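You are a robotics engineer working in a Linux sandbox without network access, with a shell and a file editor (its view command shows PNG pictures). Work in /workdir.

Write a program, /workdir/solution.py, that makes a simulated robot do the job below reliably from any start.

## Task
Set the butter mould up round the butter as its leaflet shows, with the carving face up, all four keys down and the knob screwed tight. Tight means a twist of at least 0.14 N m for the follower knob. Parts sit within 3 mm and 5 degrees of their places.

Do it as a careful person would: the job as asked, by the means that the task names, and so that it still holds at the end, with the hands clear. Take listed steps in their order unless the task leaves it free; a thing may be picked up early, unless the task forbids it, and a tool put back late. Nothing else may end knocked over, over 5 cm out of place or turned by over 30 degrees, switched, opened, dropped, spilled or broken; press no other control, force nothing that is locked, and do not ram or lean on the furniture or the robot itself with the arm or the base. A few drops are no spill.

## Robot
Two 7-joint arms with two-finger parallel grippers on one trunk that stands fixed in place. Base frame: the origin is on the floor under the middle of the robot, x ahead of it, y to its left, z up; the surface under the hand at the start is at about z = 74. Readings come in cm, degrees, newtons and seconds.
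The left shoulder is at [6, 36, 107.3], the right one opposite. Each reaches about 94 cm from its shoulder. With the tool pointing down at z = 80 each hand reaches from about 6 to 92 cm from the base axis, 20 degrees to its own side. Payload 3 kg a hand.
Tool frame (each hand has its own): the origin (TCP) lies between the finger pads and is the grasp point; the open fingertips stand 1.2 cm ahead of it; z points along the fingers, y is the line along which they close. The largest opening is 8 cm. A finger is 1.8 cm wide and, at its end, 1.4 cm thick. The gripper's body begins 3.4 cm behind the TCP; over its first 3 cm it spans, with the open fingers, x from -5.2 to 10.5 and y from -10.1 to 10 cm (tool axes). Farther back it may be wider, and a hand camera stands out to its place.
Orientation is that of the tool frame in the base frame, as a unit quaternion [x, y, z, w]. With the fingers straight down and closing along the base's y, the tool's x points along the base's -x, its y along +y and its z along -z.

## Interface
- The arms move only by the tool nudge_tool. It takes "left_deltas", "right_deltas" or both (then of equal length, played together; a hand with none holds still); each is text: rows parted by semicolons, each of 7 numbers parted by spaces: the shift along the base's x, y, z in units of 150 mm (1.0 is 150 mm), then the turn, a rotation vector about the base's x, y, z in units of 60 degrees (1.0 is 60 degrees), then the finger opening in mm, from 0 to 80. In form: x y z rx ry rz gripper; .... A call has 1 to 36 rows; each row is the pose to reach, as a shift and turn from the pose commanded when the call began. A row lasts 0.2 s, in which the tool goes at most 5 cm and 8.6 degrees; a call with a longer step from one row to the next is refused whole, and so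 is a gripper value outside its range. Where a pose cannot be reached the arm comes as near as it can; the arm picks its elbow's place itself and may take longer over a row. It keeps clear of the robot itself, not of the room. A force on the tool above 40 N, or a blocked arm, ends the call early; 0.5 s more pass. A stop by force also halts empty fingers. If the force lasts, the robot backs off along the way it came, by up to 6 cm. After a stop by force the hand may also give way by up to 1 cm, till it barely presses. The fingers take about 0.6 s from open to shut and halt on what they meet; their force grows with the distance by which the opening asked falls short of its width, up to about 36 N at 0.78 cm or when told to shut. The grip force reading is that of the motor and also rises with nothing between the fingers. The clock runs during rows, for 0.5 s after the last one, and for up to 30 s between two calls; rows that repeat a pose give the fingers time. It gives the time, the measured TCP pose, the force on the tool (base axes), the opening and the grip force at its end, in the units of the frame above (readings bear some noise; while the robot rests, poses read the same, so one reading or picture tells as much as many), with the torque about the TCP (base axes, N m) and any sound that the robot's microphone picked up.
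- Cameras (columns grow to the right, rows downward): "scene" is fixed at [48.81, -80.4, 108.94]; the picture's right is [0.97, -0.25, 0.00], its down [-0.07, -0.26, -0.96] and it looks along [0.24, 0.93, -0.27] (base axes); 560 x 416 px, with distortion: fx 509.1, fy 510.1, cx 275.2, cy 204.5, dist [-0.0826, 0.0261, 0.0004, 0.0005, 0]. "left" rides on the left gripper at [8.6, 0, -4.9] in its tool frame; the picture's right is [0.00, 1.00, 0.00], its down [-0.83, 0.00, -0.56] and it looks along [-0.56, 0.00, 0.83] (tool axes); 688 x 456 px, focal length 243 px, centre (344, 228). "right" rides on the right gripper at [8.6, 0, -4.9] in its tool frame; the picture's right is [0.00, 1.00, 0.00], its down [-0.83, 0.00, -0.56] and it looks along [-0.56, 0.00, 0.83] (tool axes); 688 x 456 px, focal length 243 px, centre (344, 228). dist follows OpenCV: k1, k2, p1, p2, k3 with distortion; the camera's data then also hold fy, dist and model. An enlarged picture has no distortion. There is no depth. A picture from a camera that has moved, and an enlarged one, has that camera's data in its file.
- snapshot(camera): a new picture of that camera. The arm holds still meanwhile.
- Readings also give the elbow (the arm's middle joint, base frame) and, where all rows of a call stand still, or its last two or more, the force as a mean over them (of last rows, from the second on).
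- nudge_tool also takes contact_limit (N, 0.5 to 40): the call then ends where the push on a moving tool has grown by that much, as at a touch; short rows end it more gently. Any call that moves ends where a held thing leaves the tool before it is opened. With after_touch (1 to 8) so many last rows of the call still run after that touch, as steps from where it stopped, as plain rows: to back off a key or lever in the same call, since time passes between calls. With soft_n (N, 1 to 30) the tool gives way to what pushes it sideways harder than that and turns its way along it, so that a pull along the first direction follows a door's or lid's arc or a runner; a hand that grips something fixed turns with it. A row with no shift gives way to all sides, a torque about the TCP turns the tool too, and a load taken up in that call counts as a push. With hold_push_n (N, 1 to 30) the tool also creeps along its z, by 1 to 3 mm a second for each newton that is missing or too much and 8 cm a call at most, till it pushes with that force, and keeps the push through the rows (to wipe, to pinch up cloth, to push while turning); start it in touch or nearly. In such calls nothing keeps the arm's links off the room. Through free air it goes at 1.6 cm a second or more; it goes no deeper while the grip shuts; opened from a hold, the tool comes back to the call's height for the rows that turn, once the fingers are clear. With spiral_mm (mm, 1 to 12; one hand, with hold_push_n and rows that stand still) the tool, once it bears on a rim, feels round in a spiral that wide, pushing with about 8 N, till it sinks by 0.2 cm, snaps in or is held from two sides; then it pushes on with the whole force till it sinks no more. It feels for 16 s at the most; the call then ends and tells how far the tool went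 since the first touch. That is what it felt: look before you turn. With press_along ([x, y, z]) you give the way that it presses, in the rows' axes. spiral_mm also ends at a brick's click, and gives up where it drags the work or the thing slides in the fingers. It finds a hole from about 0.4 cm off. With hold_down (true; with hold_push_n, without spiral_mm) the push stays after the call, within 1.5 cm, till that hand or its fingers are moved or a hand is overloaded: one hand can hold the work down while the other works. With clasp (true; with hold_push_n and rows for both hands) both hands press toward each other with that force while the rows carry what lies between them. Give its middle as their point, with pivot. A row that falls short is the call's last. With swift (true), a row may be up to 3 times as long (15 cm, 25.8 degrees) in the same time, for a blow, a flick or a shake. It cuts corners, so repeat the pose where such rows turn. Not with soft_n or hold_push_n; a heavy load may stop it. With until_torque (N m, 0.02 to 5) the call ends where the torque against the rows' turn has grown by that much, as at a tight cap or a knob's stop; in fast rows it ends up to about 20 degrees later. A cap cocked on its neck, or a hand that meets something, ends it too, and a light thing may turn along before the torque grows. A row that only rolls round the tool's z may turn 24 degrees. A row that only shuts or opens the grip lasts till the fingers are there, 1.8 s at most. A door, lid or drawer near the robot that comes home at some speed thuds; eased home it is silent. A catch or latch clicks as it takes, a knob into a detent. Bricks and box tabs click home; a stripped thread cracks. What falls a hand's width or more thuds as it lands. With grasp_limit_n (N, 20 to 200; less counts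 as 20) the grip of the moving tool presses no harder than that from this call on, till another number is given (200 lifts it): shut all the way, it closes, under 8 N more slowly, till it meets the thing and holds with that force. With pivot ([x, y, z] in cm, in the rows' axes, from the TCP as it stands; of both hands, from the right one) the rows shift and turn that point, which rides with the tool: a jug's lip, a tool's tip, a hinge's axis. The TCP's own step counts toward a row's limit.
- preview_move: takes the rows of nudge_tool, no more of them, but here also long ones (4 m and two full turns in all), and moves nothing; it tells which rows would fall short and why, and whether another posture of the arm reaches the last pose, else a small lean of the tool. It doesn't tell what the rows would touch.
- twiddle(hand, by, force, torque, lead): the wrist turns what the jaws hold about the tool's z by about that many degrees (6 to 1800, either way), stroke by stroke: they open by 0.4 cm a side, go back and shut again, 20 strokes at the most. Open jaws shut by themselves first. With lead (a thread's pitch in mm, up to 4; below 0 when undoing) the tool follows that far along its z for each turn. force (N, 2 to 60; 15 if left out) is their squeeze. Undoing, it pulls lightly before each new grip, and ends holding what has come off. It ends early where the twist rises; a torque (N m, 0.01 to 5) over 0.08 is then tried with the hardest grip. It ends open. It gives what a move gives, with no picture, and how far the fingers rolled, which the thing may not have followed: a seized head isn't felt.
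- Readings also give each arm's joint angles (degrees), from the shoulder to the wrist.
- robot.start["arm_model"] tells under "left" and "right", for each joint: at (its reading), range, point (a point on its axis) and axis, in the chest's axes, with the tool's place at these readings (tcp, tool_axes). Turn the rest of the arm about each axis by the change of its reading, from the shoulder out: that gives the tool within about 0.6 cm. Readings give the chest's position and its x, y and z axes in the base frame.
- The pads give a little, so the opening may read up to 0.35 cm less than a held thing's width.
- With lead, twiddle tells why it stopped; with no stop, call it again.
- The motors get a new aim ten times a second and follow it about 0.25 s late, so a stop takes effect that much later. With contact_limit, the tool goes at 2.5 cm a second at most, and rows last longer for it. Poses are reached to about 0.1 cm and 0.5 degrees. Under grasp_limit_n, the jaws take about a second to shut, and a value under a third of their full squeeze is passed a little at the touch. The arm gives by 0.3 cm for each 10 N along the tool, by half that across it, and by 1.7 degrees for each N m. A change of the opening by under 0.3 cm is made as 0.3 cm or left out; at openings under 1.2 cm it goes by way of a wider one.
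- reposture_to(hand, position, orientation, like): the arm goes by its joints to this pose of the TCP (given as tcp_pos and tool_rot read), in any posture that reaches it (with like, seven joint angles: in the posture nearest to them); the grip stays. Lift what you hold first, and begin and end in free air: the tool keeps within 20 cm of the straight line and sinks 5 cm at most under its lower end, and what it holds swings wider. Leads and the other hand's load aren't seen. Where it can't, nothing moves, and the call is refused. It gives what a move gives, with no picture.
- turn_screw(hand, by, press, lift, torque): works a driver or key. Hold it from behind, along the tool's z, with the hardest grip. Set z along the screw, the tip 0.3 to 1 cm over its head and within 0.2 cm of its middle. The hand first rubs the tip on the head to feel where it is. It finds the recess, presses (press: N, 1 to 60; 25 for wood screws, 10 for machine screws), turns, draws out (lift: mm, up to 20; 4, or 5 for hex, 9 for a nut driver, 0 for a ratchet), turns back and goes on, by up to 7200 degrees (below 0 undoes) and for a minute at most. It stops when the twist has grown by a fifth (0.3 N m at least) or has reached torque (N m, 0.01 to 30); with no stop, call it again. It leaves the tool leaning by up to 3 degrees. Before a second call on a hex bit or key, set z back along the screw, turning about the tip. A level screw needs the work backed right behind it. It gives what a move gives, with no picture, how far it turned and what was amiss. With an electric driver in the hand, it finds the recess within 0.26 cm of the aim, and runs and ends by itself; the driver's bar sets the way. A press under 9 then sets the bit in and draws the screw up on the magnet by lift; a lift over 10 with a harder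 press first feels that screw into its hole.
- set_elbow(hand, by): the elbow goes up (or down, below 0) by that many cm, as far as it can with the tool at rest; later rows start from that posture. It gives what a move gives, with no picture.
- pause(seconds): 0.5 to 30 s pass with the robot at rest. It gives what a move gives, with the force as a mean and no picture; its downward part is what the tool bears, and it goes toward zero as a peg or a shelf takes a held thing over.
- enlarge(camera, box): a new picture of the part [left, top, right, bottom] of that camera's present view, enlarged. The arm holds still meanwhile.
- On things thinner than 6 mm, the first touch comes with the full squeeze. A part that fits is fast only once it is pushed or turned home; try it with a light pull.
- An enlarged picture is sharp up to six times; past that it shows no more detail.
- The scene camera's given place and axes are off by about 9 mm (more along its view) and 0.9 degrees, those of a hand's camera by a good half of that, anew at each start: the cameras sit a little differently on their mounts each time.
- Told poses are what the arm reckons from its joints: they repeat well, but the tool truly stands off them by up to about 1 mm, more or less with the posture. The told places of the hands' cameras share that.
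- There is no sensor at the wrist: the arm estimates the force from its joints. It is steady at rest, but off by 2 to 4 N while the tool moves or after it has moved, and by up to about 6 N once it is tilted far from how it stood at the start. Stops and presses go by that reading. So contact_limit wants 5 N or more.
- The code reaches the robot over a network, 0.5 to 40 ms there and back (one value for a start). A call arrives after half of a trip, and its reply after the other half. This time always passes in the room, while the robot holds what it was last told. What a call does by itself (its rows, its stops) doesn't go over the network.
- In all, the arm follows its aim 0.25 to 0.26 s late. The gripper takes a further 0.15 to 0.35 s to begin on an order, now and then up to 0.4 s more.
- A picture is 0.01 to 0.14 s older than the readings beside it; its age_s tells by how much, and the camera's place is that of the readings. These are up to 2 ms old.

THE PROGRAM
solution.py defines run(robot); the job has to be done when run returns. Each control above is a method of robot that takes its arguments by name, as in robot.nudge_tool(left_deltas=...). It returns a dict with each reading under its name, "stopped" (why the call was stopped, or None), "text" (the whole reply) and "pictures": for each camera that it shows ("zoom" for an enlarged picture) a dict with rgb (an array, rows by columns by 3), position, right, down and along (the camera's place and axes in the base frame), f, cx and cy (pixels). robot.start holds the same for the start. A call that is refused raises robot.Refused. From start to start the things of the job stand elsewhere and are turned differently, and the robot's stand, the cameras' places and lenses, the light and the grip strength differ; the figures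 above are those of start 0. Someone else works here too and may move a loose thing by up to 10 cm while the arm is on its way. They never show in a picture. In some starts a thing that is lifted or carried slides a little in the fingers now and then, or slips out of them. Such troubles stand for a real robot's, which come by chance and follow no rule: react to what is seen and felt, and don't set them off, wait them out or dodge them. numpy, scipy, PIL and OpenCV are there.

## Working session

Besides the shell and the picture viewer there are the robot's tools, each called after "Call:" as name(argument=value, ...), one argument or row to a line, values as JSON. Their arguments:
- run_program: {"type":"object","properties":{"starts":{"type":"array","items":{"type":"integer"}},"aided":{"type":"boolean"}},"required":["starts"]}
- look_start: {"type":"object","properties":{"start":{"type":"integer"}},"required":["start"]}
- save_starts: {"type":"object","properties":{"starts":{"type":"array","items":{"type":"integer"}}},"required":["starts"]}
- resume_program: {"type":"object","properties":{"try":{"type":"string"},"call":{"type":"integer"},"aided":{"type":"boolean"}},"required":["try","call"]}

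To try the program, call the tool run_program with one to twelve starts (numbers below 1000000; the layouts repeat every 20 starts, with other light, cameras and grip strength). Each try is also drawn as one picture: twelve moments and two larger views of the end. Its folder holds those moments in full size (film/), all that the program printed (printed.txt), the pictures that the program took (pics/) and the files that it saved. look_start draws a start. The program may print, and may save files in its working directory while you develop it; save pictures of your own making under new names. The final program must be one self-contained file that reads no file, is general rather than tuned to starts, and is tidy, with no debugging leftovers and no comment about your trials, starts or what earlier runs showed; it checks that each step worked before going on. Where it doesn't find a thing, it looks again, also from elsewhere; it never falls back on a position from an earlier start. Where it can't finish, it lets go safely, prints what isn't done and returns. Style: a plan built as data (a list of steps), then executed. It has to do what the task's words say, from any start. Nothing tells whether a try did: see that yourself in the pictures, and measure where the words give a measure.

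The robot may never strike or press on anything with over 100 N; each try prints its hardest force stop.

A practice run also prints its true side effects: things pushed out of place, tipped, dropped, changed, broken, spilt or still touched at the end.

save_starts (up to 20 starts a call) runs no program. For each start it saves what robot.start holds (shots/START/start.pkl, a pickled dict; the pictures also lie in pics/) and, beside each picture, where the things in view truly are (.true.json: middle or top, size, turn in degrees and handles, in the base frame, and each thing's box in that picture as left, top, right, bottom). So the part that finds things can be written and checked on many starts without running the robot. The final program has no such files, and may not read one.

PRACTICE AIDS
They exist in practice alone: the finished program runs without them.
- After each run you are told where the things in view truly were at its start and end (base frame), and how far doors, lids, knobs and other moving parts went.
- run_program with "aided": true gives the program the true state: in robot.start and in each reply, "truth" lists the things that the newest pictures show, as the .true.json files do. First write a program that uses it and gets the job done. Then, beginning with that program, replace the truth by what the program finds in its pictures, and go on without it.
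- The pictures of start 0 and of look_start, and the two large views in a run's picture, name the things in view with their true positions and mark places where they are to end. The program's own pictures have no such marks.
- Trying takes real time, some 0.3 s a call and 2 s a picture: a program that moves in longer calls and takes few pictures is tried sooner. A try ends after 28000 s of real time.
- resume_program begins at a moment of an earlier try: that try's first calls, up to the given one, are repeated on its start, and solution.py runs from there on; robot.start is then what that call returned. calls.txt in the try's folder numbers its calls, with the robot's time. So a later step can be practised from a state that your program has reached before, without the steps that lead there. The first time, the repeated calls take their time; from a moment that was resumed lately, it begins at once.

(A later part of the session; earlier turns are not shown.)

```bash
cd /workdir && cat src/d_arm.py src/e_grasp.py
```

```text
# ---------------------------------------------------------------- the arms

DOWN = np.diag([-1.0, 1.0, -1.0])
LENS = pose((8.6, 0, -4.9), rot(Y, -34.22) @ rot(Z, 90))
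UPPER_ARM, FOREARM, FOREARM_DROOP, WRIST_BACK, WRIST_ASIDE = 32.66, 39.28, 12.1, 20.7, 8.8
LEAST_JAW_STEP, SOFT_GRIP_N, WEAK_JAWS_N = 0.31, 3.0, 24.5
ROW_UNITS = np.repeat([15.0, 60.0], 3)


class Trouble(Exception):
    """Something did not go as planned."""


def square_to(v, axis):
    return unit(v - (v @ axis) * axis)


def lean_and_yaw(T):
    """The tool's orientation as a yaw of the downward tool and then a lean (a rotation vector)."""
    lean = unit(np.cross(-Z, T[:3, 2])) * np.degrees(np.arccos(np.clip(-T[2, 2], -1, 1)))
    return lean, yaw_of(rot(lean, -1.0) @ T[:3, :3] @ DOWN)


def tool_at(p, yaw=0.0, lean=(0, 0, 0)):
    return pose(p, rot(lean, 1.0) @ rot(Z, yaw) @ DOWN)


def backed(T, by):
    return shifted(T, -by * T[:3, 2])


class Hand:
    def __init__(self, robot, name, readings):
        self.robot, self.name, self.readings = robot, name, readings
        self.side = 1 if name == "left" else -1
        chest = pose(readings["chest position"], np.transpose(readings["chest axes"]))
        self.shoulder = apply(chest, readings["arm_model"][name]["point"][0])
        self.parking = tool_at((52, 44 * self.side, TABLE + 32))
        self.reading_error = np.zeros(6)
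        self.aim, self.opening = self.tool, min(self.gap, 8.0)
        self.mount = Mount()
        self.held, self.hold, self.width = None, None, 0.0

    @property
    def tool(self):
        R = Rotation.from_quat(self.readings[self.name + "_tool_rot"]).as_matrix()
        return moved(pose(self.readings[self.name + "_tcp_pos"], R), self.reading_error)

    @property
    def gap(self):
        return self.readings[self.name + "_finger_gap"]

    @property
    def force(self):
        return np.array(self.readings[self.name + "_ft_force"])

    @property
    def grip_force(self):
        return self.readings[self.name + "_grip_force"]

    @property
    def has_lost_hold(self):
        return self.gap < max(self.width - 0.9, self.width / 2) or self.grip_force < 1.0

    @property
    def is_parked(self):
        return size(step_between(self.aim, self.parking)) < 2

    def bodies(self, T):
        return gripper(T, self.opening) + ([(self.held.shape, T @ self.hold)] if self.held else [])

    def posture(self, T):
        """With the elbow up: the wrist's distance from the shoulder, and the angles of the last three joints."""
        z = T[:3, 2]
        flange = T[:3, 3] - WRIST_BACK * z - self.shoulder
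        back = square_to(-flange, z)
        for _ in range(3):
            wrist = flange + WRIST_ASIDE * back
            stretch = size(wrist)
            dip = np.arccos(min(1.0, (FOREARM ** 2 + stretch ** 2 - UPPER_ARM ** 2) / (2 * FOREARM * stretch)))
            dip += np.radians(FOREARM_DROOP)
            forearm = np.cos(dip) * wrist / stretch - np.sin(dip) * square_to(Z, wrist / stretch)
            back = square_to(-forearm, z)
        twist = self.side * np.degrees(np.arctan2(back @ T[:3, 1], back @ T[:3, 0]))
        roll, bend = np.degrees(np.arccos(np.clip([square_to(z, forearm) @ square_to(-Z, forearm), forearm @ z], -1, 1)))
        return stretch, roll, bend, (twist + 225) % 360 - 225

    def reaches(self, T, spare=0.0):
        stretch, roll, bend, twist = self.posture(T)
        return 30 < stretch < 71.2 - spare and roll < min(70 + bend / 2, 3 * bend) and 15 < bend < 150 and -188 < twist < 98

    def take_in(self, reply):
        self.readings.update(reply)
        if self.held:
            self.held.move_to(self.tool @ self.hold)
        return reply

    def follow(self, poses, **options):
        """Goes through the poses, one a row; returns why it was stopped, or None."""
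        while poses:
            count = 1
            while count < min(len(poses), 36) and size(step_between(self.aim, poses[count])[3:]) < 170:
                count += 1
            rows = [np.r_[step_between(self.aim, T) / ROW_UNITS, 10 * self.opening] for T in poses[:count]]
            text = "; ".join(" ".join(f"{v:.5f}" for v in row) for row in rows)
            stopped = self.take_in(self.robot.nudge_tool(**{self.name + "_deltas": text}, **options))["stopped"]
            self.aim = self.tool if stopped else poses[count - 1]
            if stopped:
                return stopped
            poses = poses[count:]
        return None

    def route(self, stations, pace):
        return [T for A, B in zip((self.aim,) + stations, stations) for T in self.way(A, B, pace)]

    def way(self, A, B, pace=4.0):
        """Poses from A to B along a straight line, turning the way that the last joint allows."""
        (lean_a, yaw_a), (lean_b, yaw_b) = lean_and_yaw(A), lean_and_yaw(B)
        twist = self.side * (self.posture(B)[3] - self.posture(A)[3])
        turn = yaw_b - yaw_a + 360 * round((twist - yaw_b + yaw_a) / 360)
        count = int(max(size(B[:3, 3] - A[:3, 3]) / pace, (abs(turn) + size(lean_b - lean_a)) / min(8.0, 5 * pace))) + 1
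        return [tool_at(A[:3, 3] + u * (B[:3, 3] - A[:3, 3]), yaw_a + u * turn, lean_a + u * (lean_b - lean_a))
                for u in np.arange(1, count + 1) / count]

    def feel(self, *stations, limit=8.0, pace=0.5):
        """Goes slowly by way of the stations and stops at a touch; returns whether it was stopped."""
        return self.follow(self.route(stations, pace), contact_limit=limit) is not None

    def reach_in(self, *stations):
        """Feels its way to the last station, trying once more after a touch; returns whether it got there."""
        if self.feel(*stations):
            self.feel(stations[-1])
        return size((self.tool - stations[-1])[:3, 3]) < 0.3

    def go(self, *stations, pace=4.0):
        """Goes through free air by way of the stations."""
        for _ in range(3):
            stopped = self.follow(self.route(stations, pace))
            if stopped:
                raise Trouble(f"the {self.name} hand {stopped}")
            miss = step_between(self.tool, stations[-1])
            if size(miss[:3]) < 0.2 and size(miss[3:]) < 1.0:
                return
            self.aim, stations = self.tool, stations[-1:]
        raise Trouble(f"the {self.name} hand did not get where it was sent")

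    def unwind(self):
        """Goes to the parking place by the joints, in a posture like that of the start."""
        self.take_in(self.robot.reposture_to(hand=self.name, position=self.parking[:3, 3].tolist(),
                                             orientation=Rotation.from_matrix(self.parking[:3, :3]).as_quat().tolist(),
                                             like=self.robot.start[self.name + "_joint angles"]))
        self.aim = self.tool

    def grip(self, opening, **options):
        self.opening = float(np.clip(opening, 0, 8))
        self.follow([self.aim], **options)

    def open_if_empty(self):
        if not self.held:
            self.opening = 8.0

    def squeeze(self, opening):
        """Opens, and shuts to that opening by a last step that is the least the jaws make; returns grip forces read in turn."""
        at = self.aim
        self.grip(opening + 1.0, grasp_limit_n=20)
        for self.opening, T in ((opening + LEAST_JAW_STEP, backed(at, 0.2)), (opening, at)):
            self.follow([T])
            time.sleep(0.8)
        forces = []
        while len(forces) < 4 and min(forces, default=np.inf) > SOFT_GRIP_N - 0.7:
            self.take_in(self.robot.pause(seconds=0.5))
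            forces.append(self.grip_force)
        return forces

    def grip_gently(self, width, strength):
        """Shuts on something soft again and again, each time further, until it holds.

        Jaws that are stopped well short of the opening asked may answer with most of their force, so strong ones
        go on by a hair at a time once they touch. Weak ones hold only with a deep squeeze, and go there at once.
        """
        weak, least = strength < WEAK_JAWS_N, width - 0.52
        opening = width - 0.22 if weak else width + 0.06
        for _ in range(10 if weak else 120):
            forces = self.squeeze(opening)
            if len(forces) == 4 and np.mean(forces) > SOFT_GRIP_N and np.ptp(forces) < 2.5 and opening < width - 0.03:
                return
            opening = (opening + least) / 2 if weak else max(least, opening - (0.003 if forces[-1] > 0.7 else 0.02))
        raise Trouble("the fingers get no hold")

    def window(self, points):
        """The part of the camera's picture that holds the points; None where that is nearly all of it."""
        wide = self.robot.start["pictures"][self.name]
        q = apply(inv(self.tool @ LENS), points)
        pixels = q[:, :2] / np.maximum(q[:, 2:], 0.1) * wide["f"] + [wide["cx"], wide["cy"]]
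        frame = np.array(np.shape(wide["rgb"])[1::-1])
        low, high = np.clip(pixels.min(0) - 20, 0, frame), np.clip(pixels.max(0) + 20, 0, frame)
        share = max(0.25, ((high - low) / frame).max())
        corner = np.clip((low + high - share * frame) / 2, 0, (1 - share) * frame)
        return [int(v) for v in np.r_[corner, corner + share * frame]] if share < 0.8 else None

    def view(self, other, points=None):
        """A picture of this hand's camera, enlarged round the points if any are given.

        From then on the tool's pose is reckoned as the camera's is, so that it agrees with what is seen.
        """
        window = points is not None and self.window(points)
        if window:
            picture = self.robot.enlarge(camera=self.name, box=window)["pictures"]["zoom"]
        else:
            picture = self.robot.snapshot(camera=self.name)["pictures"][self.name]
        own = fingers(self.tool, self.gap) + [(PALM, backed(self.tool, 0.3))]
        view = View(picture, self.mount, own + gripper(other.tool, other.gap))
        self.aim = view.told @ inv(LENS)
        self.reading_error += step_between(self.tool, self.aim)
        self.take_in({})
        return view


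def viewpoint(target, distance, heading, slant=22.0):
    """The tool pose whose camera sees the target clear of the fingers, its line of sight slanting toward the heading."""
    R = rot(Z, heading) @ rot(Y, -slant) @ rot(Z, 90) @ rot(X, 180)
    return pose(target - distance * R[:, 2], R @ rot(X, -12)) @ inv(LENS)


# ---------------------------------------------------------------- choosing grasps

ROUND = circle(1, 0, 12)[:6]

# Where a part can be pinched: the TCP's deepest place, the closing axis, the width and a cost.
# It is fitted with one of the first sort; those of the second only serve to pick it up when it lies otherwise.
PINCHES = {
    "end": ([((0, 0, 6.5), X, 1.8, 0)],
            [((0, 0, 2.4), Y, 6.0, 0), ((0, 0, 3.7), Z, 7.4, 2), ((0, 0, 1.8), X, 1.8, 1)]),
    "side": ([((x, 0, 5.55), Y, 1.4, abs(x)) for x in (0, -2, 2)],
             [((x, 0, 3.2), Z, 6.4, abs(x) / 4) for x in (0, -4.5, 4.5)] + [((x, 0, 1.0), Y, 1.4, 1) for x in (-3, 3)]),
    "key": ([((0, 0, 4.45), X, 2.2, 0), ((0, 0, 4.45), Y, 0.8, 2)],
            [((0, 0, 1.6), X, 0.8, 0), ((0, 0, 1.6), Y, 0.8, 0), ((0, 0, 2.8), Z, 5.6, 3)]),
    "plate": ([((x, 0, 1.68), Y, 5.8, abs(x) / 2) for x in np.arange(-4.0, 4.1)],
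              [((x, 0, 0.55), Y, 5.8, abs(x) / 4) for x in (0, -3, 3, -5.7, 5.7)] + [((x, 0, 0.6), Z, 1.2, 0) for x in (-3, 3)]),
    "butter": ([((x, 0, 2.3), Y, 5.4, 2 * abs(x)) for x in (0, -1, 1)],
               [((0, 0, 2.1), Z, 4.2, 0)] + [((x, 0, z), Y, 5.4, 2 * abs(x)) for x in (0, -1, 1, -2, 2) for z in (1.6, 2.6)]),
    "follower": ([((x, 0, 2.5), Y, 2.2, abs(x)) for x in (0, -2, 2)],
                 [((x, 0, 0.6), Y, 5.8, 0) for x in (0, -3, 3)] + [((x, 0, 1.2), Z, 2.4, 1) for x in (-2.5, 2.5)]),
    "knob": ([((0, 0, 3.3), across, 3.6, 0) for across in ROUND],
             [((0, 0, z), across, width, cost) for z, width, cost in ((0.6, 2.4, 0), (3.1, 3.6, 2)) for across in ROUND]
             + [((0, 0, 2.2), Z, 4.4, 3)]),
}
HALF_TURN = [flat(0, 0, 0, yaw) for yaw in (0, 180)]
SYMMETRIES = {kind: HALF_TURN for kind in PINCHES}
SYMMETRIES["knob"] = [flat(0, 0, 0, yaw) for yaw in range(0, 360, 30)]
APPROACH = 4.5


class Grasp:
    """The tool's pose in a part's frame.

    Where the arm cannot come in square, the pads are slanted by a roll till the part comes free and turns square to them.
    """

    def __init__(self, T, width, cost, roll=0.0):
        self.T, self.width, self.cost, self.roll = T, width, cost, roll
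        self.aside, self.span, self.opening = 0.0, width, None

    def tool(self, part_pose):
        return part_pose @ self.T @ pose(R=rot(X, self.roll)) @ pose(self.aside * Y)

    def keep_above(self, level, part):
        """Goes less deep where a fingertip would come below the level."""
        tool = self.tool(part.T)
        self.T = backed(self.T, max(0.0, level - lowest(fingers(tool, self.width + 0.8))) / -tool[2, 2])

    def centre_on(self, part):
        """Centres the pads on what lies between them; returns whether both get enough of a bearing."""
        if part.kind == "knob" and size(self.T[:2, 3]) > 0.8:
            return False
        depths, across = np.meshgrid(np.arange(1.2, -1.0, -0.15), np.arange(-4.0, 4.01, 0.05), indexing="ij")
        inside = part.shape.distance(apply(self.tool(np.eye(4)), np.stack([0 * across, across, depths], -1))) < 0
        sides = [np.where(inside, s * across, -9).max(1) for s in (1, -1)]
        if self.roll:
            self.aside, self.span = (sides[0].max() - sides[1].max()) / 2, sides[0].max() + sides[1].max()
        bearing = min(0.15 * np.sum(side > max(side.max() - 0.6, self.width / 2 - 0.9)) for side in sides)
        return bearing > (1.1 if part.kind == "butter" else 0.4 if part.kind == "key" else 0.5)


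def grasps(kind, for_fitting):
    pitches = range(-180, 180, 15) if not for_fitting else (0,) if kind == "knob" else range(-30, 31, 10)
    backs = (0, 0.12) if kind == "plate" and for_fitting else (0, 0.5, 0.95)
    for point, across, width, cost in PINCHES[kind][0 if for_fitting else 1]:
        along = Y if across is Z else -Z
        for closing, pitch, back in itertools.product((across, -across), pitches, backs):
            R = np.c_[np.cross(closing, along), closing, along] @ rot(Y, pitch)
            yield Grasp(backed(pose(point, R), back), width, cost + 2 * back + for_fitting * abs(pitch) / 8)


def top_edge_grasps():
    for pitch, closing in itertools.product((0, -10, 10, -20, 20), (Y, -Y)):
        yield Grasp(pose((0, 0, 6.7 + abs(pitch) / 120), np.c_[np.cross(closing, -Z), closing, -Z] @ rot(Y, pitch)), 1.4, 0)


def has_room(tool, gap, obstacles, room):
    """Whether the gripper keeps that far off the obstacles and the table; its body needs more than its fingers."""
    hand = gripper(tool, gap)
    needs = ((hand[:2], room), (hand[2:], room + 0.3))
    return (all(lowest(some) - TABLE > need for some, need in needs)
            and all(clearance(some, obstacles, need) >= need for some, need in needs))


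def opening_for(grasp, part_pose, part, obstacles, room=0.15):
    """The widest of a few openings with which the hand can come in, or None."""
    tool = grasp.tool(part_pose)
    if clearance(gripper(grasp.T, grasp.width + 0.3), [(part.shape, np.eye(4))], 1.0) < 0.1:
        return None
    for spare in (2.6, 1.6, 0.8):
        opening = min(8.0, grasp.span + spare)
        if all(has_room(backed(tool, by), opening, obstacles + [(part.shape, part_pose)], room) for by in (0, 1.5, APPROACH)):
            return opening
    return None


class Target:
    """A part's place on its base, and the stations (shifts from that place) through which it goes home."""

    def __init__(self, base, place, stations):
        self.base, self.place, self.stations = base, place, stations

    def pose(self, shift=(0, 0, 0)):
        return self.base.T @ shifted(self.place, shift)

    @property
    def midway(self):
        """The station half along the last stretch."""
        return (self.stations[-2] + self.stations[-1]) / 2

    def way_out(self, part):
        """The shift that draws a part back along the last stretch of its way home; none if it is not on that stretch."""
        here = apply(inv(self.base.T), part.p) - self.place[:3, 3]
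        outward = unit(self.stations[-2] - self.stations[-1])
        left = (self.stations[-2] - here) @ outward
        on_it = left > 0 and size(np.cross(here, outward)) < 0.6 and here @ outward > -0.6
        return self.base.T[:3, :3] @ outward * left * on_it

    def turned_for(self, hand, part, grasp, obstacles, room=0.1):
        """This target with the part turned so that the hand can fit it with that grasp, or None."""
        options, last = [], self.midway if part.kind == "side" else 0 * Z
        for symmetry in SYMMETRIES[part.kind]:
            target = Target(self.base, self.place @ symmetry, self.stations)
            tools = [target.pose(shift) @ grasp.T for shift in [last, 12 * Z] + self.stations[:-1]]
            if all(hand.reaches(tool) for tool in tools):
                camera_outside = size((apply(tools[0], LENS[:3, 3]) - self.base.p)[:2])
                options.append((abs(hand.posture(tools[0])[3] + 45) / 100 - camera_outside / 4, tools, target))
        for _, tools, target in sorted(options, key=lambda option: option[0]):
            if all(has_room(tool, grasp.width + 0.6, obstacles, room) for tool in tools):
                return target
        return None


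def picks(hands, part, obstacles, choices, wanted):
    """Yields each hand and grasp that can take the part where it lies and is wanted, the best first."""
    options, unwanted, floor = [], set(), max(TABLE, lowest(bodies([part])))
    for grasp, roll in itertools.product(choices, range(-28, 29, 4)):
        lean = np.degrees(np.arccos(np.clip(-(part.T[2, :3] @ grasp.T[:3, :3] @ (0, -np.sin(np.radians(roll)), np.cos(np.radians(roll)))), -1, 1)))
        if lean < 62:
            cost = grasp.cost + abs(roll) / 3 + lean / 20
            options += [(cost + size(part.p - hand.shoulder) / 5, hand, grasp, roll) for hand in hands]
    for _, hand, square, roll in sorted(options, key=lambda option: option[0]):
        grasp = Grasp(square.T, square.width, square.cost, roll)
        if (hand, square) not in unwanted and hand.reaches(grasp.tool(part.T), -0.7):
            grasp.keep_above(floor + 0.2, part)
            if grasp.centre_on(part) and all(hand.reaches(shifted(grasp.tool(part.T), up * Z)) for up in (0, 10)):
                grasp.opening = opening_for(grasp, part.T, part, obstacles)
            if grasp.opening and wanted(hand, grasp):
                yield hand, grasp
            elif grasp.opening:
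                unwanted.add((hand, square))


def hooks(hands, part, others):
    """Yields a hand, an opening and the tool's stations for sliding the part toward that hand, fingertips behind it."""
    hand, obstacles = min(hands, key=lambda hand: size(part.p - hand.shoulder)), bodies(others)
    inward = square_to(hand.shoulder - part.p, Z)
    way = max((square_to(s * axis, Z) for axis in part.T[:3, :3].T for s in (1, -1) if abs(axis[2]) < 0.6), key=inward.dot)
    yaw = np.degrees(np.arctan2(-way[1], -way[0]))
    points = apply(part.T, part.shape.corners) - part.centre
    ahead = points @ way
    front_foot = part.centre[2] + points[ahead > 0, 2].min()
    back_top = points[ahead < ahead.min() + 0.5, 2].max()
    opening = np.clip(0.45 * np.ptp(points @ np.cross(way, Z)) - 1.5, 0, 6)
    steps = [t for t in others if t.kind in FITTINGS and apply(t.T, t.shape.corners)[:, 2].max() < front_foot + 0.2]
    rise = max(0.0, min(front_foot, TABLE + 1.3) - lowest(bodies([part]))) * Z
    walls = bodies([t for t in others if t not in steps])
    room = min(0.3, clearance(bodies([part]), walls) - 0.05)
    for length in (9.0, 7.0, 5.0):
        if any(clearance([(part.shape, shifted(part.T, d * way))], walls) < room for d in np.arange(1.0, length + 1)):
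            continue
        for lean, depth in itertools.product(range(0, 33, 4), (1.0, 0.6, 0.2, -0.2, -0.5)):
            at_edge = tool_at(part.centre + ahead.min() * way + (back_top - depth) * Z, yaw, lean * np.cross(Z, way))
            behind = (shifted(at_edge, -d * way) for d in np.arange(0.6, 3.0, 0.15))
            tool = next((T for T in behind if clearance(fingers(T, opening), bodies([part])) > 0.3), at_edge)
            tools = [tool_at(tool[:3, 3] + d * way + rise * (d > 1), yaw, max(0.0, lean - 2.5 * d) * np.cross(Z, way))
                     for d in (0.0, 0.5, 3.5, length)]
            if (all(hand.reaches(T) and has_room(T, opening, obstacles, 0.15) for T in tools + [backed(tool, APPROACH)])
                    and has_room(shifted(tool, 0.4 * way), opening, bodies([part]), -0.2)):
                yield hand, opening, tools


def presses(hands, part, obstacles):
    """Yields each hand and pose in which it can set its shut fingertips on top of the part, the most upright first."""
    long_axis = part.T[:3, np.argmax(part.shape.half)] * [1, 1, 0] * part.shape.half.max()
    columns = [part.centre + share * long_axis + np.arange(12, -12, -0.05)[:, None] * Z for share in (0, 0.4, -0.4, 0.8, -0.8)]
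    tops = [inside[0] for inside in (c[part.shape.distance(apply(inv(part.T), c)) < 0] for c in columns) if len(inside)]
    leans = [0 * X] + [lean * axis for lean in (15, 30, 42) for axis in circle(1, 0, 8)]
    for lean, top, yaw in itertools.product(leans, tops, range(0, 360, 30)):
        tool = backed(tool_at(top, yaw, lean), 1.2 + size(lean) / 60)
        for hand in sorted(hands, key=lambda hand: size(top - hand.shoulder)):
            if all(hand.reaches(T) and has_room(T, 0, obstacles, 0.1) for T in (tool, backed(tool, APPROACH))):
                yield hand, tool


def drags(hands, part, others):
    """Yields a hand, where it presses on the part, and a slide; first those after which the part can be picked."""
    obstacles, choices, in_vain = bodies(others), list(grasps(part.kind, True)) + list(grasps(part.kind, False)), []
    face = max((s * axis for axis in part.T[:3, :3].T for s in (1, -1)), key=Z.dot)
    ways = [d + max(0.0, -(face @ d) / face[2]) * Z for d in sorted(circle(1, 0, 16), key=X.dot)]
    ways += [s * axis * [1, 1, 0] for axis in part.T[:3, :3].T for s in (1, -1) if abs(axis[2]) < 0.3]
    room = clearance(bodies([part]), obstacles, 0.0) - 0.05
    pressed = list(itertools.islice(presses(hands, part, obstacles), 150))
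    for length, way in itertools.product((4, 7, 10), ways):
        path = [d * way + 0.2 * Z for d in range(1, length + 1)]
        if all(clearance([(part.shape, shifted(part.T, shift))], obstacles, 0.0) > room for shift in path):
            for hand, tool in pressed:
                if all(hand.reaches(shifted(tool, shift)) and has_room(shifted(tool, shift), 0, obstacles, 0.1) for shift in path[::-3]):
                    if any(picks(hands, part.copy_at(shifted(part.T, (length - 1.5) * way)), obstacles, choices, lambda *_: True)):
                        yield hand, tool, length * way * [1, 1, 0]
                    in_vain.append((hand, tool, length * way * [1, 1, 0]))
                    break
    yield from sorted(in_vain, key=lambda drag: drag[2] @ X - size(drag[2]))


def spot_for(hand, part, hold, obstacles):
    """A pose on the bare table in front of the robot at which the hand can lay the part down, or None."""
    rests = [R @ S[:3, :3] for R, _ in KINDS[part.kind].rests for S in SYMMETRIES[part.kind]]
    rests = sorted(rests, key=lambda R: (R @ hold[:3, :3].T)[2, 2])[:3] + [DOWN @ hold[:3, :3]]
    spots = [(x, y, TABLE) for x in range(44, 70, 4) for y in range(-40, 41, 4)]
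    spots.sort(key=lambda spot: size(np.subtract(spot[:2], (50, 16 * hand.side))))
    for rest, spot in itertools.product(rests, spots):
        for yaw in range(0, 360, 45):
            T = resting(part.shape, rot(Z, yaw) @ rest, np.array(spot))
            tool = T @ inv(hold)
            if lowest(gripper(tool, hand.width + 1)) < TABLE + 0.1:
                break
            if (hand.reaches(tool, 3) and hand.reaches(shifted(tool, 12 * Z), 3) and clearance([(part.shape, T)], obstacles, 5) > 4
                    and clearance(gripper(tool, 8), obstacles) > 1):
                return T
    return None


def meeting_pose(giver, given, taker, taken):
    """A pose in mid-air at which both hands can hold the part, each coming from its own side; or None."""
    apart = unit((taken.T - given.T)[:3, 2]) * giver.side
    mean = (taken.T + given.T)[:3, 2]
    down = square_to(mean + 0.01 * given.T[:3, 0], apart)
    for lean in (20, 0, 40, 60, 90, 120, 150, 180, 210, 240, 270, 300, 330):
        for yaw in (0, -20, 20):
            R = rot(Z, yaw) @ rot(Y, -lean) @ DOWN @ np.array([np.cross(apart, down), apart, down])
            T = pose(np.array([58, 0, TABLE + 27]) - R @ taken.T[:3, 3], R)
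            tools = ((giver, T @ given.T), (taker, T @ taken.T), (taker, backed(T @ taken.T, 10)))
            if all(hand.reaches(tool) and tool[2, 2] < 0.1 for hand, tool in tools):
                return T
    return None


def hands_apart(one, other):
    """Whether two grippers keep clear of each other; their bodies need more room than their fingers."""
    return clearance(one[2:], other[2:], 1.0) > 0.8 and clearance(one, other, 0.4) > 0.3


def handover(giver, given, taker, part, target, obstacles):
    """The taker's grasp and the meeting pose for passing the part on so that it can be fitted, or None."""
    for taken in sorted(grasps(part.kind, True), key=lambda grasp: grasp.cost):
        taken.opening = min(8.0, taken.width + 1.8)
        moments = ((given.width, taken.opening, 0), (given.width, taken.opening, 3), (given.width, taken.width, 0),
                   (given.width + 1.0, taken.width, 0))
        if (taken.T[:3, 2] @ given.T[:3, 2] < 0.3 and taken.centre_on(part)
                and all(hands_apart(gripper(given.T, a), gripper(backed(taken.T, back), b)) for a, b, back in moments)):
            meeting = meeting_pose(giver, given, taker, taken)
            if meeting is not None and target.turned_for(taker, part, taken, obstacles):
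                return taken, meeting
    return None
```

```bash
cd /workdir && cat src/f_bench.py src/h_run.py
```

```text
# ---------------------------------------------------------------- keeping track of things

SURE, PLAINLY_THERE = 0.68, 0.79
WORK_AREA = np.array([66.0, 0.0, TABLE])


class Bench:
    """The two hands, and all that is known of the things on the table."""

    def __init__(self, robot):
        readings = dict(robot.start)
        self.hands = [Hand(robot, name, readings) for name in ("left", "right")]
        self.things = []

    def other(self, hand):
        return self.hands[hand is self.hands[0]]

    def all(self, kind):
        return [t for t in self.things if t.kind == kind]

    def besides(self, thing):
        return [t for t in self.things if t is not thing and t not in thing.riders]

    def carrier(self, part):
        return next((t for t in self.things if part in t.riders), None)

    def loosen(self, part):
        if self.carrier(part):
            self.carrier(part).riders.remove(part)

    # ------------------------------------------------ getting about

    def travel(self, hand, T):
        """Goes to T by way of a level above everything on the table, with the other hand out of the way."""
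        self.park(self.other(hand))
        self.cross(hand, T)

    def cross(self, hand, T):
        tops = [apply(t.T, t.shape.corners)[:, 2].max() for t in self.things if t.kind != "leaflet" and t is not hand.held]
        hang = max(P[2, 3] - lowest(hand.bodies(P)) for P in [hand.aim] + hand.way(hand.aim, T))
        level = max(tops + [TABLE + 10]) + 2.0 + hang
        start, end = [shifted(P, max(0.0, level - P[2, 3]) * Z) for P in (hand.aim, T)]
        hand.go(start, end, pace=3.0 if hand.held else 4.0)
        if end[2, 3] > T[2, 3] and hand.feel(T):
            raise Trouble(f"the {hand.name} hand met something on its way down")

    def park(self, hand):
        if not hand.is_parked:
            self.cross(hand, hand.parking)

    def view(self, hand, *things):
        points = np.vstack([t.centre + corners(*[t.shape.radius * 0.7 + 1.5] * 3) for t in things]) if things else None
        return hand.view(self.other(hand), points)

    def look_at(self, point, distance, turn=0, slant=22, hand=None):
        """Brings a camera to where it sees the point, turned that far from the line from its shoulder."""
        hand = hand or min(self.hands, key=lambda h: (h.held is not None, size(point - h.shoulder)))
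        out = (point - hand.shoulder) * [1, 1, 0]
        heading = np.degrees(np.arctan2(out[1], out[0])) - turn * hand.side
        changes = itertools.product(range(-16, 60, 2), (0, 6, 12, 18), (0, 30, -30, 60))
        tools = (viewpoint(point - short * unit(out), distance, heading - more * hand.side, slant - steeper)
                 for short, steeper, more in sorted(changes, key=lambda change: np.abs(change) @ [1, 0.5, 0.2]))
        tool = next((T for T in tools if hand.reaches(T, 2.0)), None)
        if tool is None:
            raise Trouble("no camera can be brought there")
        hand.open_if_empty()
        self.travel(hand, tool)
        return hand

    # ------------------------------------------------ finding

    def overviews(self, turn=0):
        views = []
        for hand in self.hands:
            hand.open_if_empty()
            self.cross(hand, viewpoint(WORK_AREA + 27 * hand.side * Y, 46, -turn * hand.side, 10 if turn == 0 else 22))
        for hand in self.hands:
            views.append(self.view(hand))
        return views

    def best_in(self, views, model, others, middle=None, reach=(32, 36), any_way_up=False):
        """The thing like the model that agrees best with all the views, and how sure it is."""
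        found = []
        for view in views[:4]:
            around = middle if middle is not None else np.r_[WORK_AREA[0] + 28 * (model.kind == "leaflet"), 0.6 * view.eye[1]]
            results = search(view, model, around, reach, others, any_way_up)[:4 if any_way_up else 2]
            if model.kind == "rack" and not model.riders:
                results = [(settle([view], rack, others), rack) for _, bare in results for rack in filled_racks(bare)]
            found += results
        found.sort(key=lambda result: -result[0])
        if len(views) > 1 and views[0].mount.known:
            found = [(settle(views, thing, others), thing) for _, thing in found[:8 if any_way_up else 5]]
        return max(found, key=lambda result: result[0], default=(0.0, None))

    def find(self, kinds, views=()):
        """Adds a thing of each kind to what is known, looking from other sides while one is missing; returns the last views."""
        for turn in (0, 40, -40, 0):
            views = views or self.overviews(turn)
            for kind in kinds:
                if not self.all(kind):
                    sureness, thing = self.best_in(views, Thing(kind, np.eye(4)), self.things)
                    if sureness > (0.55 if kind in FITTINGS else SURE):
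                        self.things += [thing] + thing.riders
                    elif kind == "rack":
                        break
            missing = [kind for kind in kinds if not self.all(kind) and kind not in ("board", "leaflet")]
            if not missing:
                return views
            views = ()
        raise Trouble("not found: " + ", ".join(missing))

    def survey(self):
        """Works out how the hands' cameras truly sit, and finds everything."""
        self.things = []
        overviews = self.find(["rack", "sole", "board"])
        views = [self.calibrate(hand, overview) for hand, overview in zip(self.hands, overviews)]
        views = [view for pair in zip(*views) for view in pair]
        self.things = [t for t in self.things if t.kind != "board" or settle(views, t, self.things) > 0.6]
        self.find(["board", "plate", "butter", "follower", "knob", "leaflet"], views)

    def calibrate(self, hand, overview):
        sole, views = self.all("sole")[0], [overview]
        for _ in range(3):
            for turn, slant in ((0, 25), (80, 30), (170, 12)):
                views.append(self.view(self.look_at(sole.centre, 27, turn, slant, hand)))
            priors = {t: on_table(t, 1.0) for t in self.things if t.kind in FITTINGS[:3]}
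            fit(views, priors, self.things, (1.2, 0.8) + COARSE, calibrate=True)
            if all(share_found(*fit([v], {t: Prior(t.T, 1e-3, 1e-3) for t in priors}, self.things, (0.1,)).values()) > 0.55
                   for v in views[-3:]):
                hand.mount.known = True
                return views
            hand.mount.error, hand.mount.known, views = np.zeros(6), False, []
            for thing in priors:
                self.relocate(thing)
        raise Trouble(f"the {hand.name} camera's pictures do not agree")

    def confirm(self, view, thing, earlier=()):
        """Refits a thing near where it was, along with earlier views of it; returns whether it is still there."""
        carrier = self.carrier(thing) or thing
        before = {t: t.T for t in [carrier] + carrier.riders}
        prior = on_table(carrier, 0.5) if carrier.kind in FITTINGS else Prior(carrier.T, 0.5, 4.0)
        support = fit([view], {carrier: prior}, self.things, (0.5, 0.3) + FINE[1:])
        there = share_found(*support.values()) > 0.55 and (thing is carrier or support[thing][0] > 0.45 * support[thing][1])
        if not there or earlier:
            there = there and (not earlier or size(step_between(before[carrier], carrier.T) / np.repeat([0.5, 5.0], 3)) < 1)
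            for t, T in before.items():
                t.T = T
        if there and earlier:
            fit([view] + list(earlier), {carrier: prior}, self.things)
        return there

    def look_closely(self, thing, turns):
        """Fits a thing to close views from two sides; returns how sure that is, the pose and the views."""
        views = [self.view(self.look_at(thing.centre, 16 + thing.shape.radius, turn, 28), thing) for turn in turns]
        return refine(views, thing, self.things), thing.T, views

    def examine(self, thing, turns=(0, 90)):
        """Makes sure that a thing is where it was, or else looks for it; returns close views of it."""
        before = thing.T
        sureness, _, views = self.look_closely(thing, turns)
        if sureness > (SURE if thing.kind in FITTINGS else PLAINLY_THERE):
            return views
        thing.move_to(before)
        return self.relocate(thing)

    def likely_spots(self, thing):
        """Yields places where a lost thing may be, with a side to look from: where it was, and what overviews suggest."""
        for turn, overview_turn in ((0, 0), (60, 40)):
            yield thing.centre, turn
            found = self.best_in(self.overviews(overview_turn), thing, self.besides(thing))[1]
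            if found:
                yield found.centre, turn

    def relocate(self, thing):
        """Looks for a thing that is not where it was; returns close views of it."""
        carrier = self.carrier(thing)
        if carrier:
            self.relocate(carrier)
            if self.confirm(self.view(self.look_at(thing.centre, 24), thing), thing):
                return []
            self.loosen(thing)
        others, last, results = self.besides(thing), thing.T, [(0.0, thing.T, [])]
        for spot, turn in self.likely_spots(thing):
            views = [self.view(self.look_at(np.r_[spot[:2], TABLE], 22 + thing.shape.radius, turn + more, 12)) for more in (0, 90)]
            sureness, found = self.best_in(views, thing, others, spot, (16, 16))
            if sureness < 0.78 and thing.kind not in FITTINGS:
                askew = self.best_in(views, thing, others, spot, (16, 16), any_way_up=True)
                sureness, found = askew if askew[0] > sureness + 0.02 else (sureness, found)
            if sureness > 0.5:
                thing.move_to(turned_like(found.T, last))
                results.append(self.look_closely(thing, (turn, turn + 90)))
                thing.move_to(last)
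            if results[-1][0] > PLAINLY_THERE:
                break
        sureness, T, views = max(results, key=lambda result: result[0])
        if sureness < SURE:
            raise Trouble(f"the {thing.kind} cannot be found")
        thing.move_to(T)
        return views


def filled_racks(bare):
    """The rack with its parts in their slots, both ways round."""
    for S in HALF_TURN:
        rack = Thing("rack", bare.T @ S)
        for kind, slots in RACK_SLOTS.items():
            for slot in slots:
                rack.carry(Thing(kind, rack.T @ slot), slot)
        yield rack


PLAN = [("survey",), ("bring_sole_near",),
        ("fit_part", "end", 0), ("fit_part", "end", 1),
        ("fit_part", "plate", 0),
        ("fit_part", "butter", 0),
        ("hang_on_tenons", "side", 0), ("slide_home", "side", 0),
        ("hang_on_tenons", "side", 1), ("slide_home", "side", 1),
        ("fit_part", "key", 0), ("fit_part", "key", 1), ("fit_part", "key", 2), ("fit_part", "key", 3),
        ("fit_part", "follower", 0),
        ("fit_part", "knob", 0),
        ("inspect",)]
ATTEMPTS = 5


def words_for(step):
    return " ".join(str(word) for word in step).replace("_", " ")


def run(robot):
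    """Always does the first step of the plan that is not done, so that a step that came undone is taken up again."""
    job, attempts, troubled = Job(robot), collections.Counter(), False
    while (left := [step for step in PLAN if step not in job.done]) and attempts[left[0]] < ATTEMPTS:
        step = left[0]
        try:
            if troubled:
                job.recover()
                troubled = False
            else:
                attempts[step] += 1
                getattr(job, step[0])(*step[1:])
                job.done.add(step)
        except (Trouble, robot.Refused) as trouble:
            print(f"{words_for(step)}: {trouble}")
            attempts[step] += troubled
            troubled = True
    job.stand_clear()
    print("Not done: " + "; ".join(map(words_for, left)) if left else "The mould is set up.")
```

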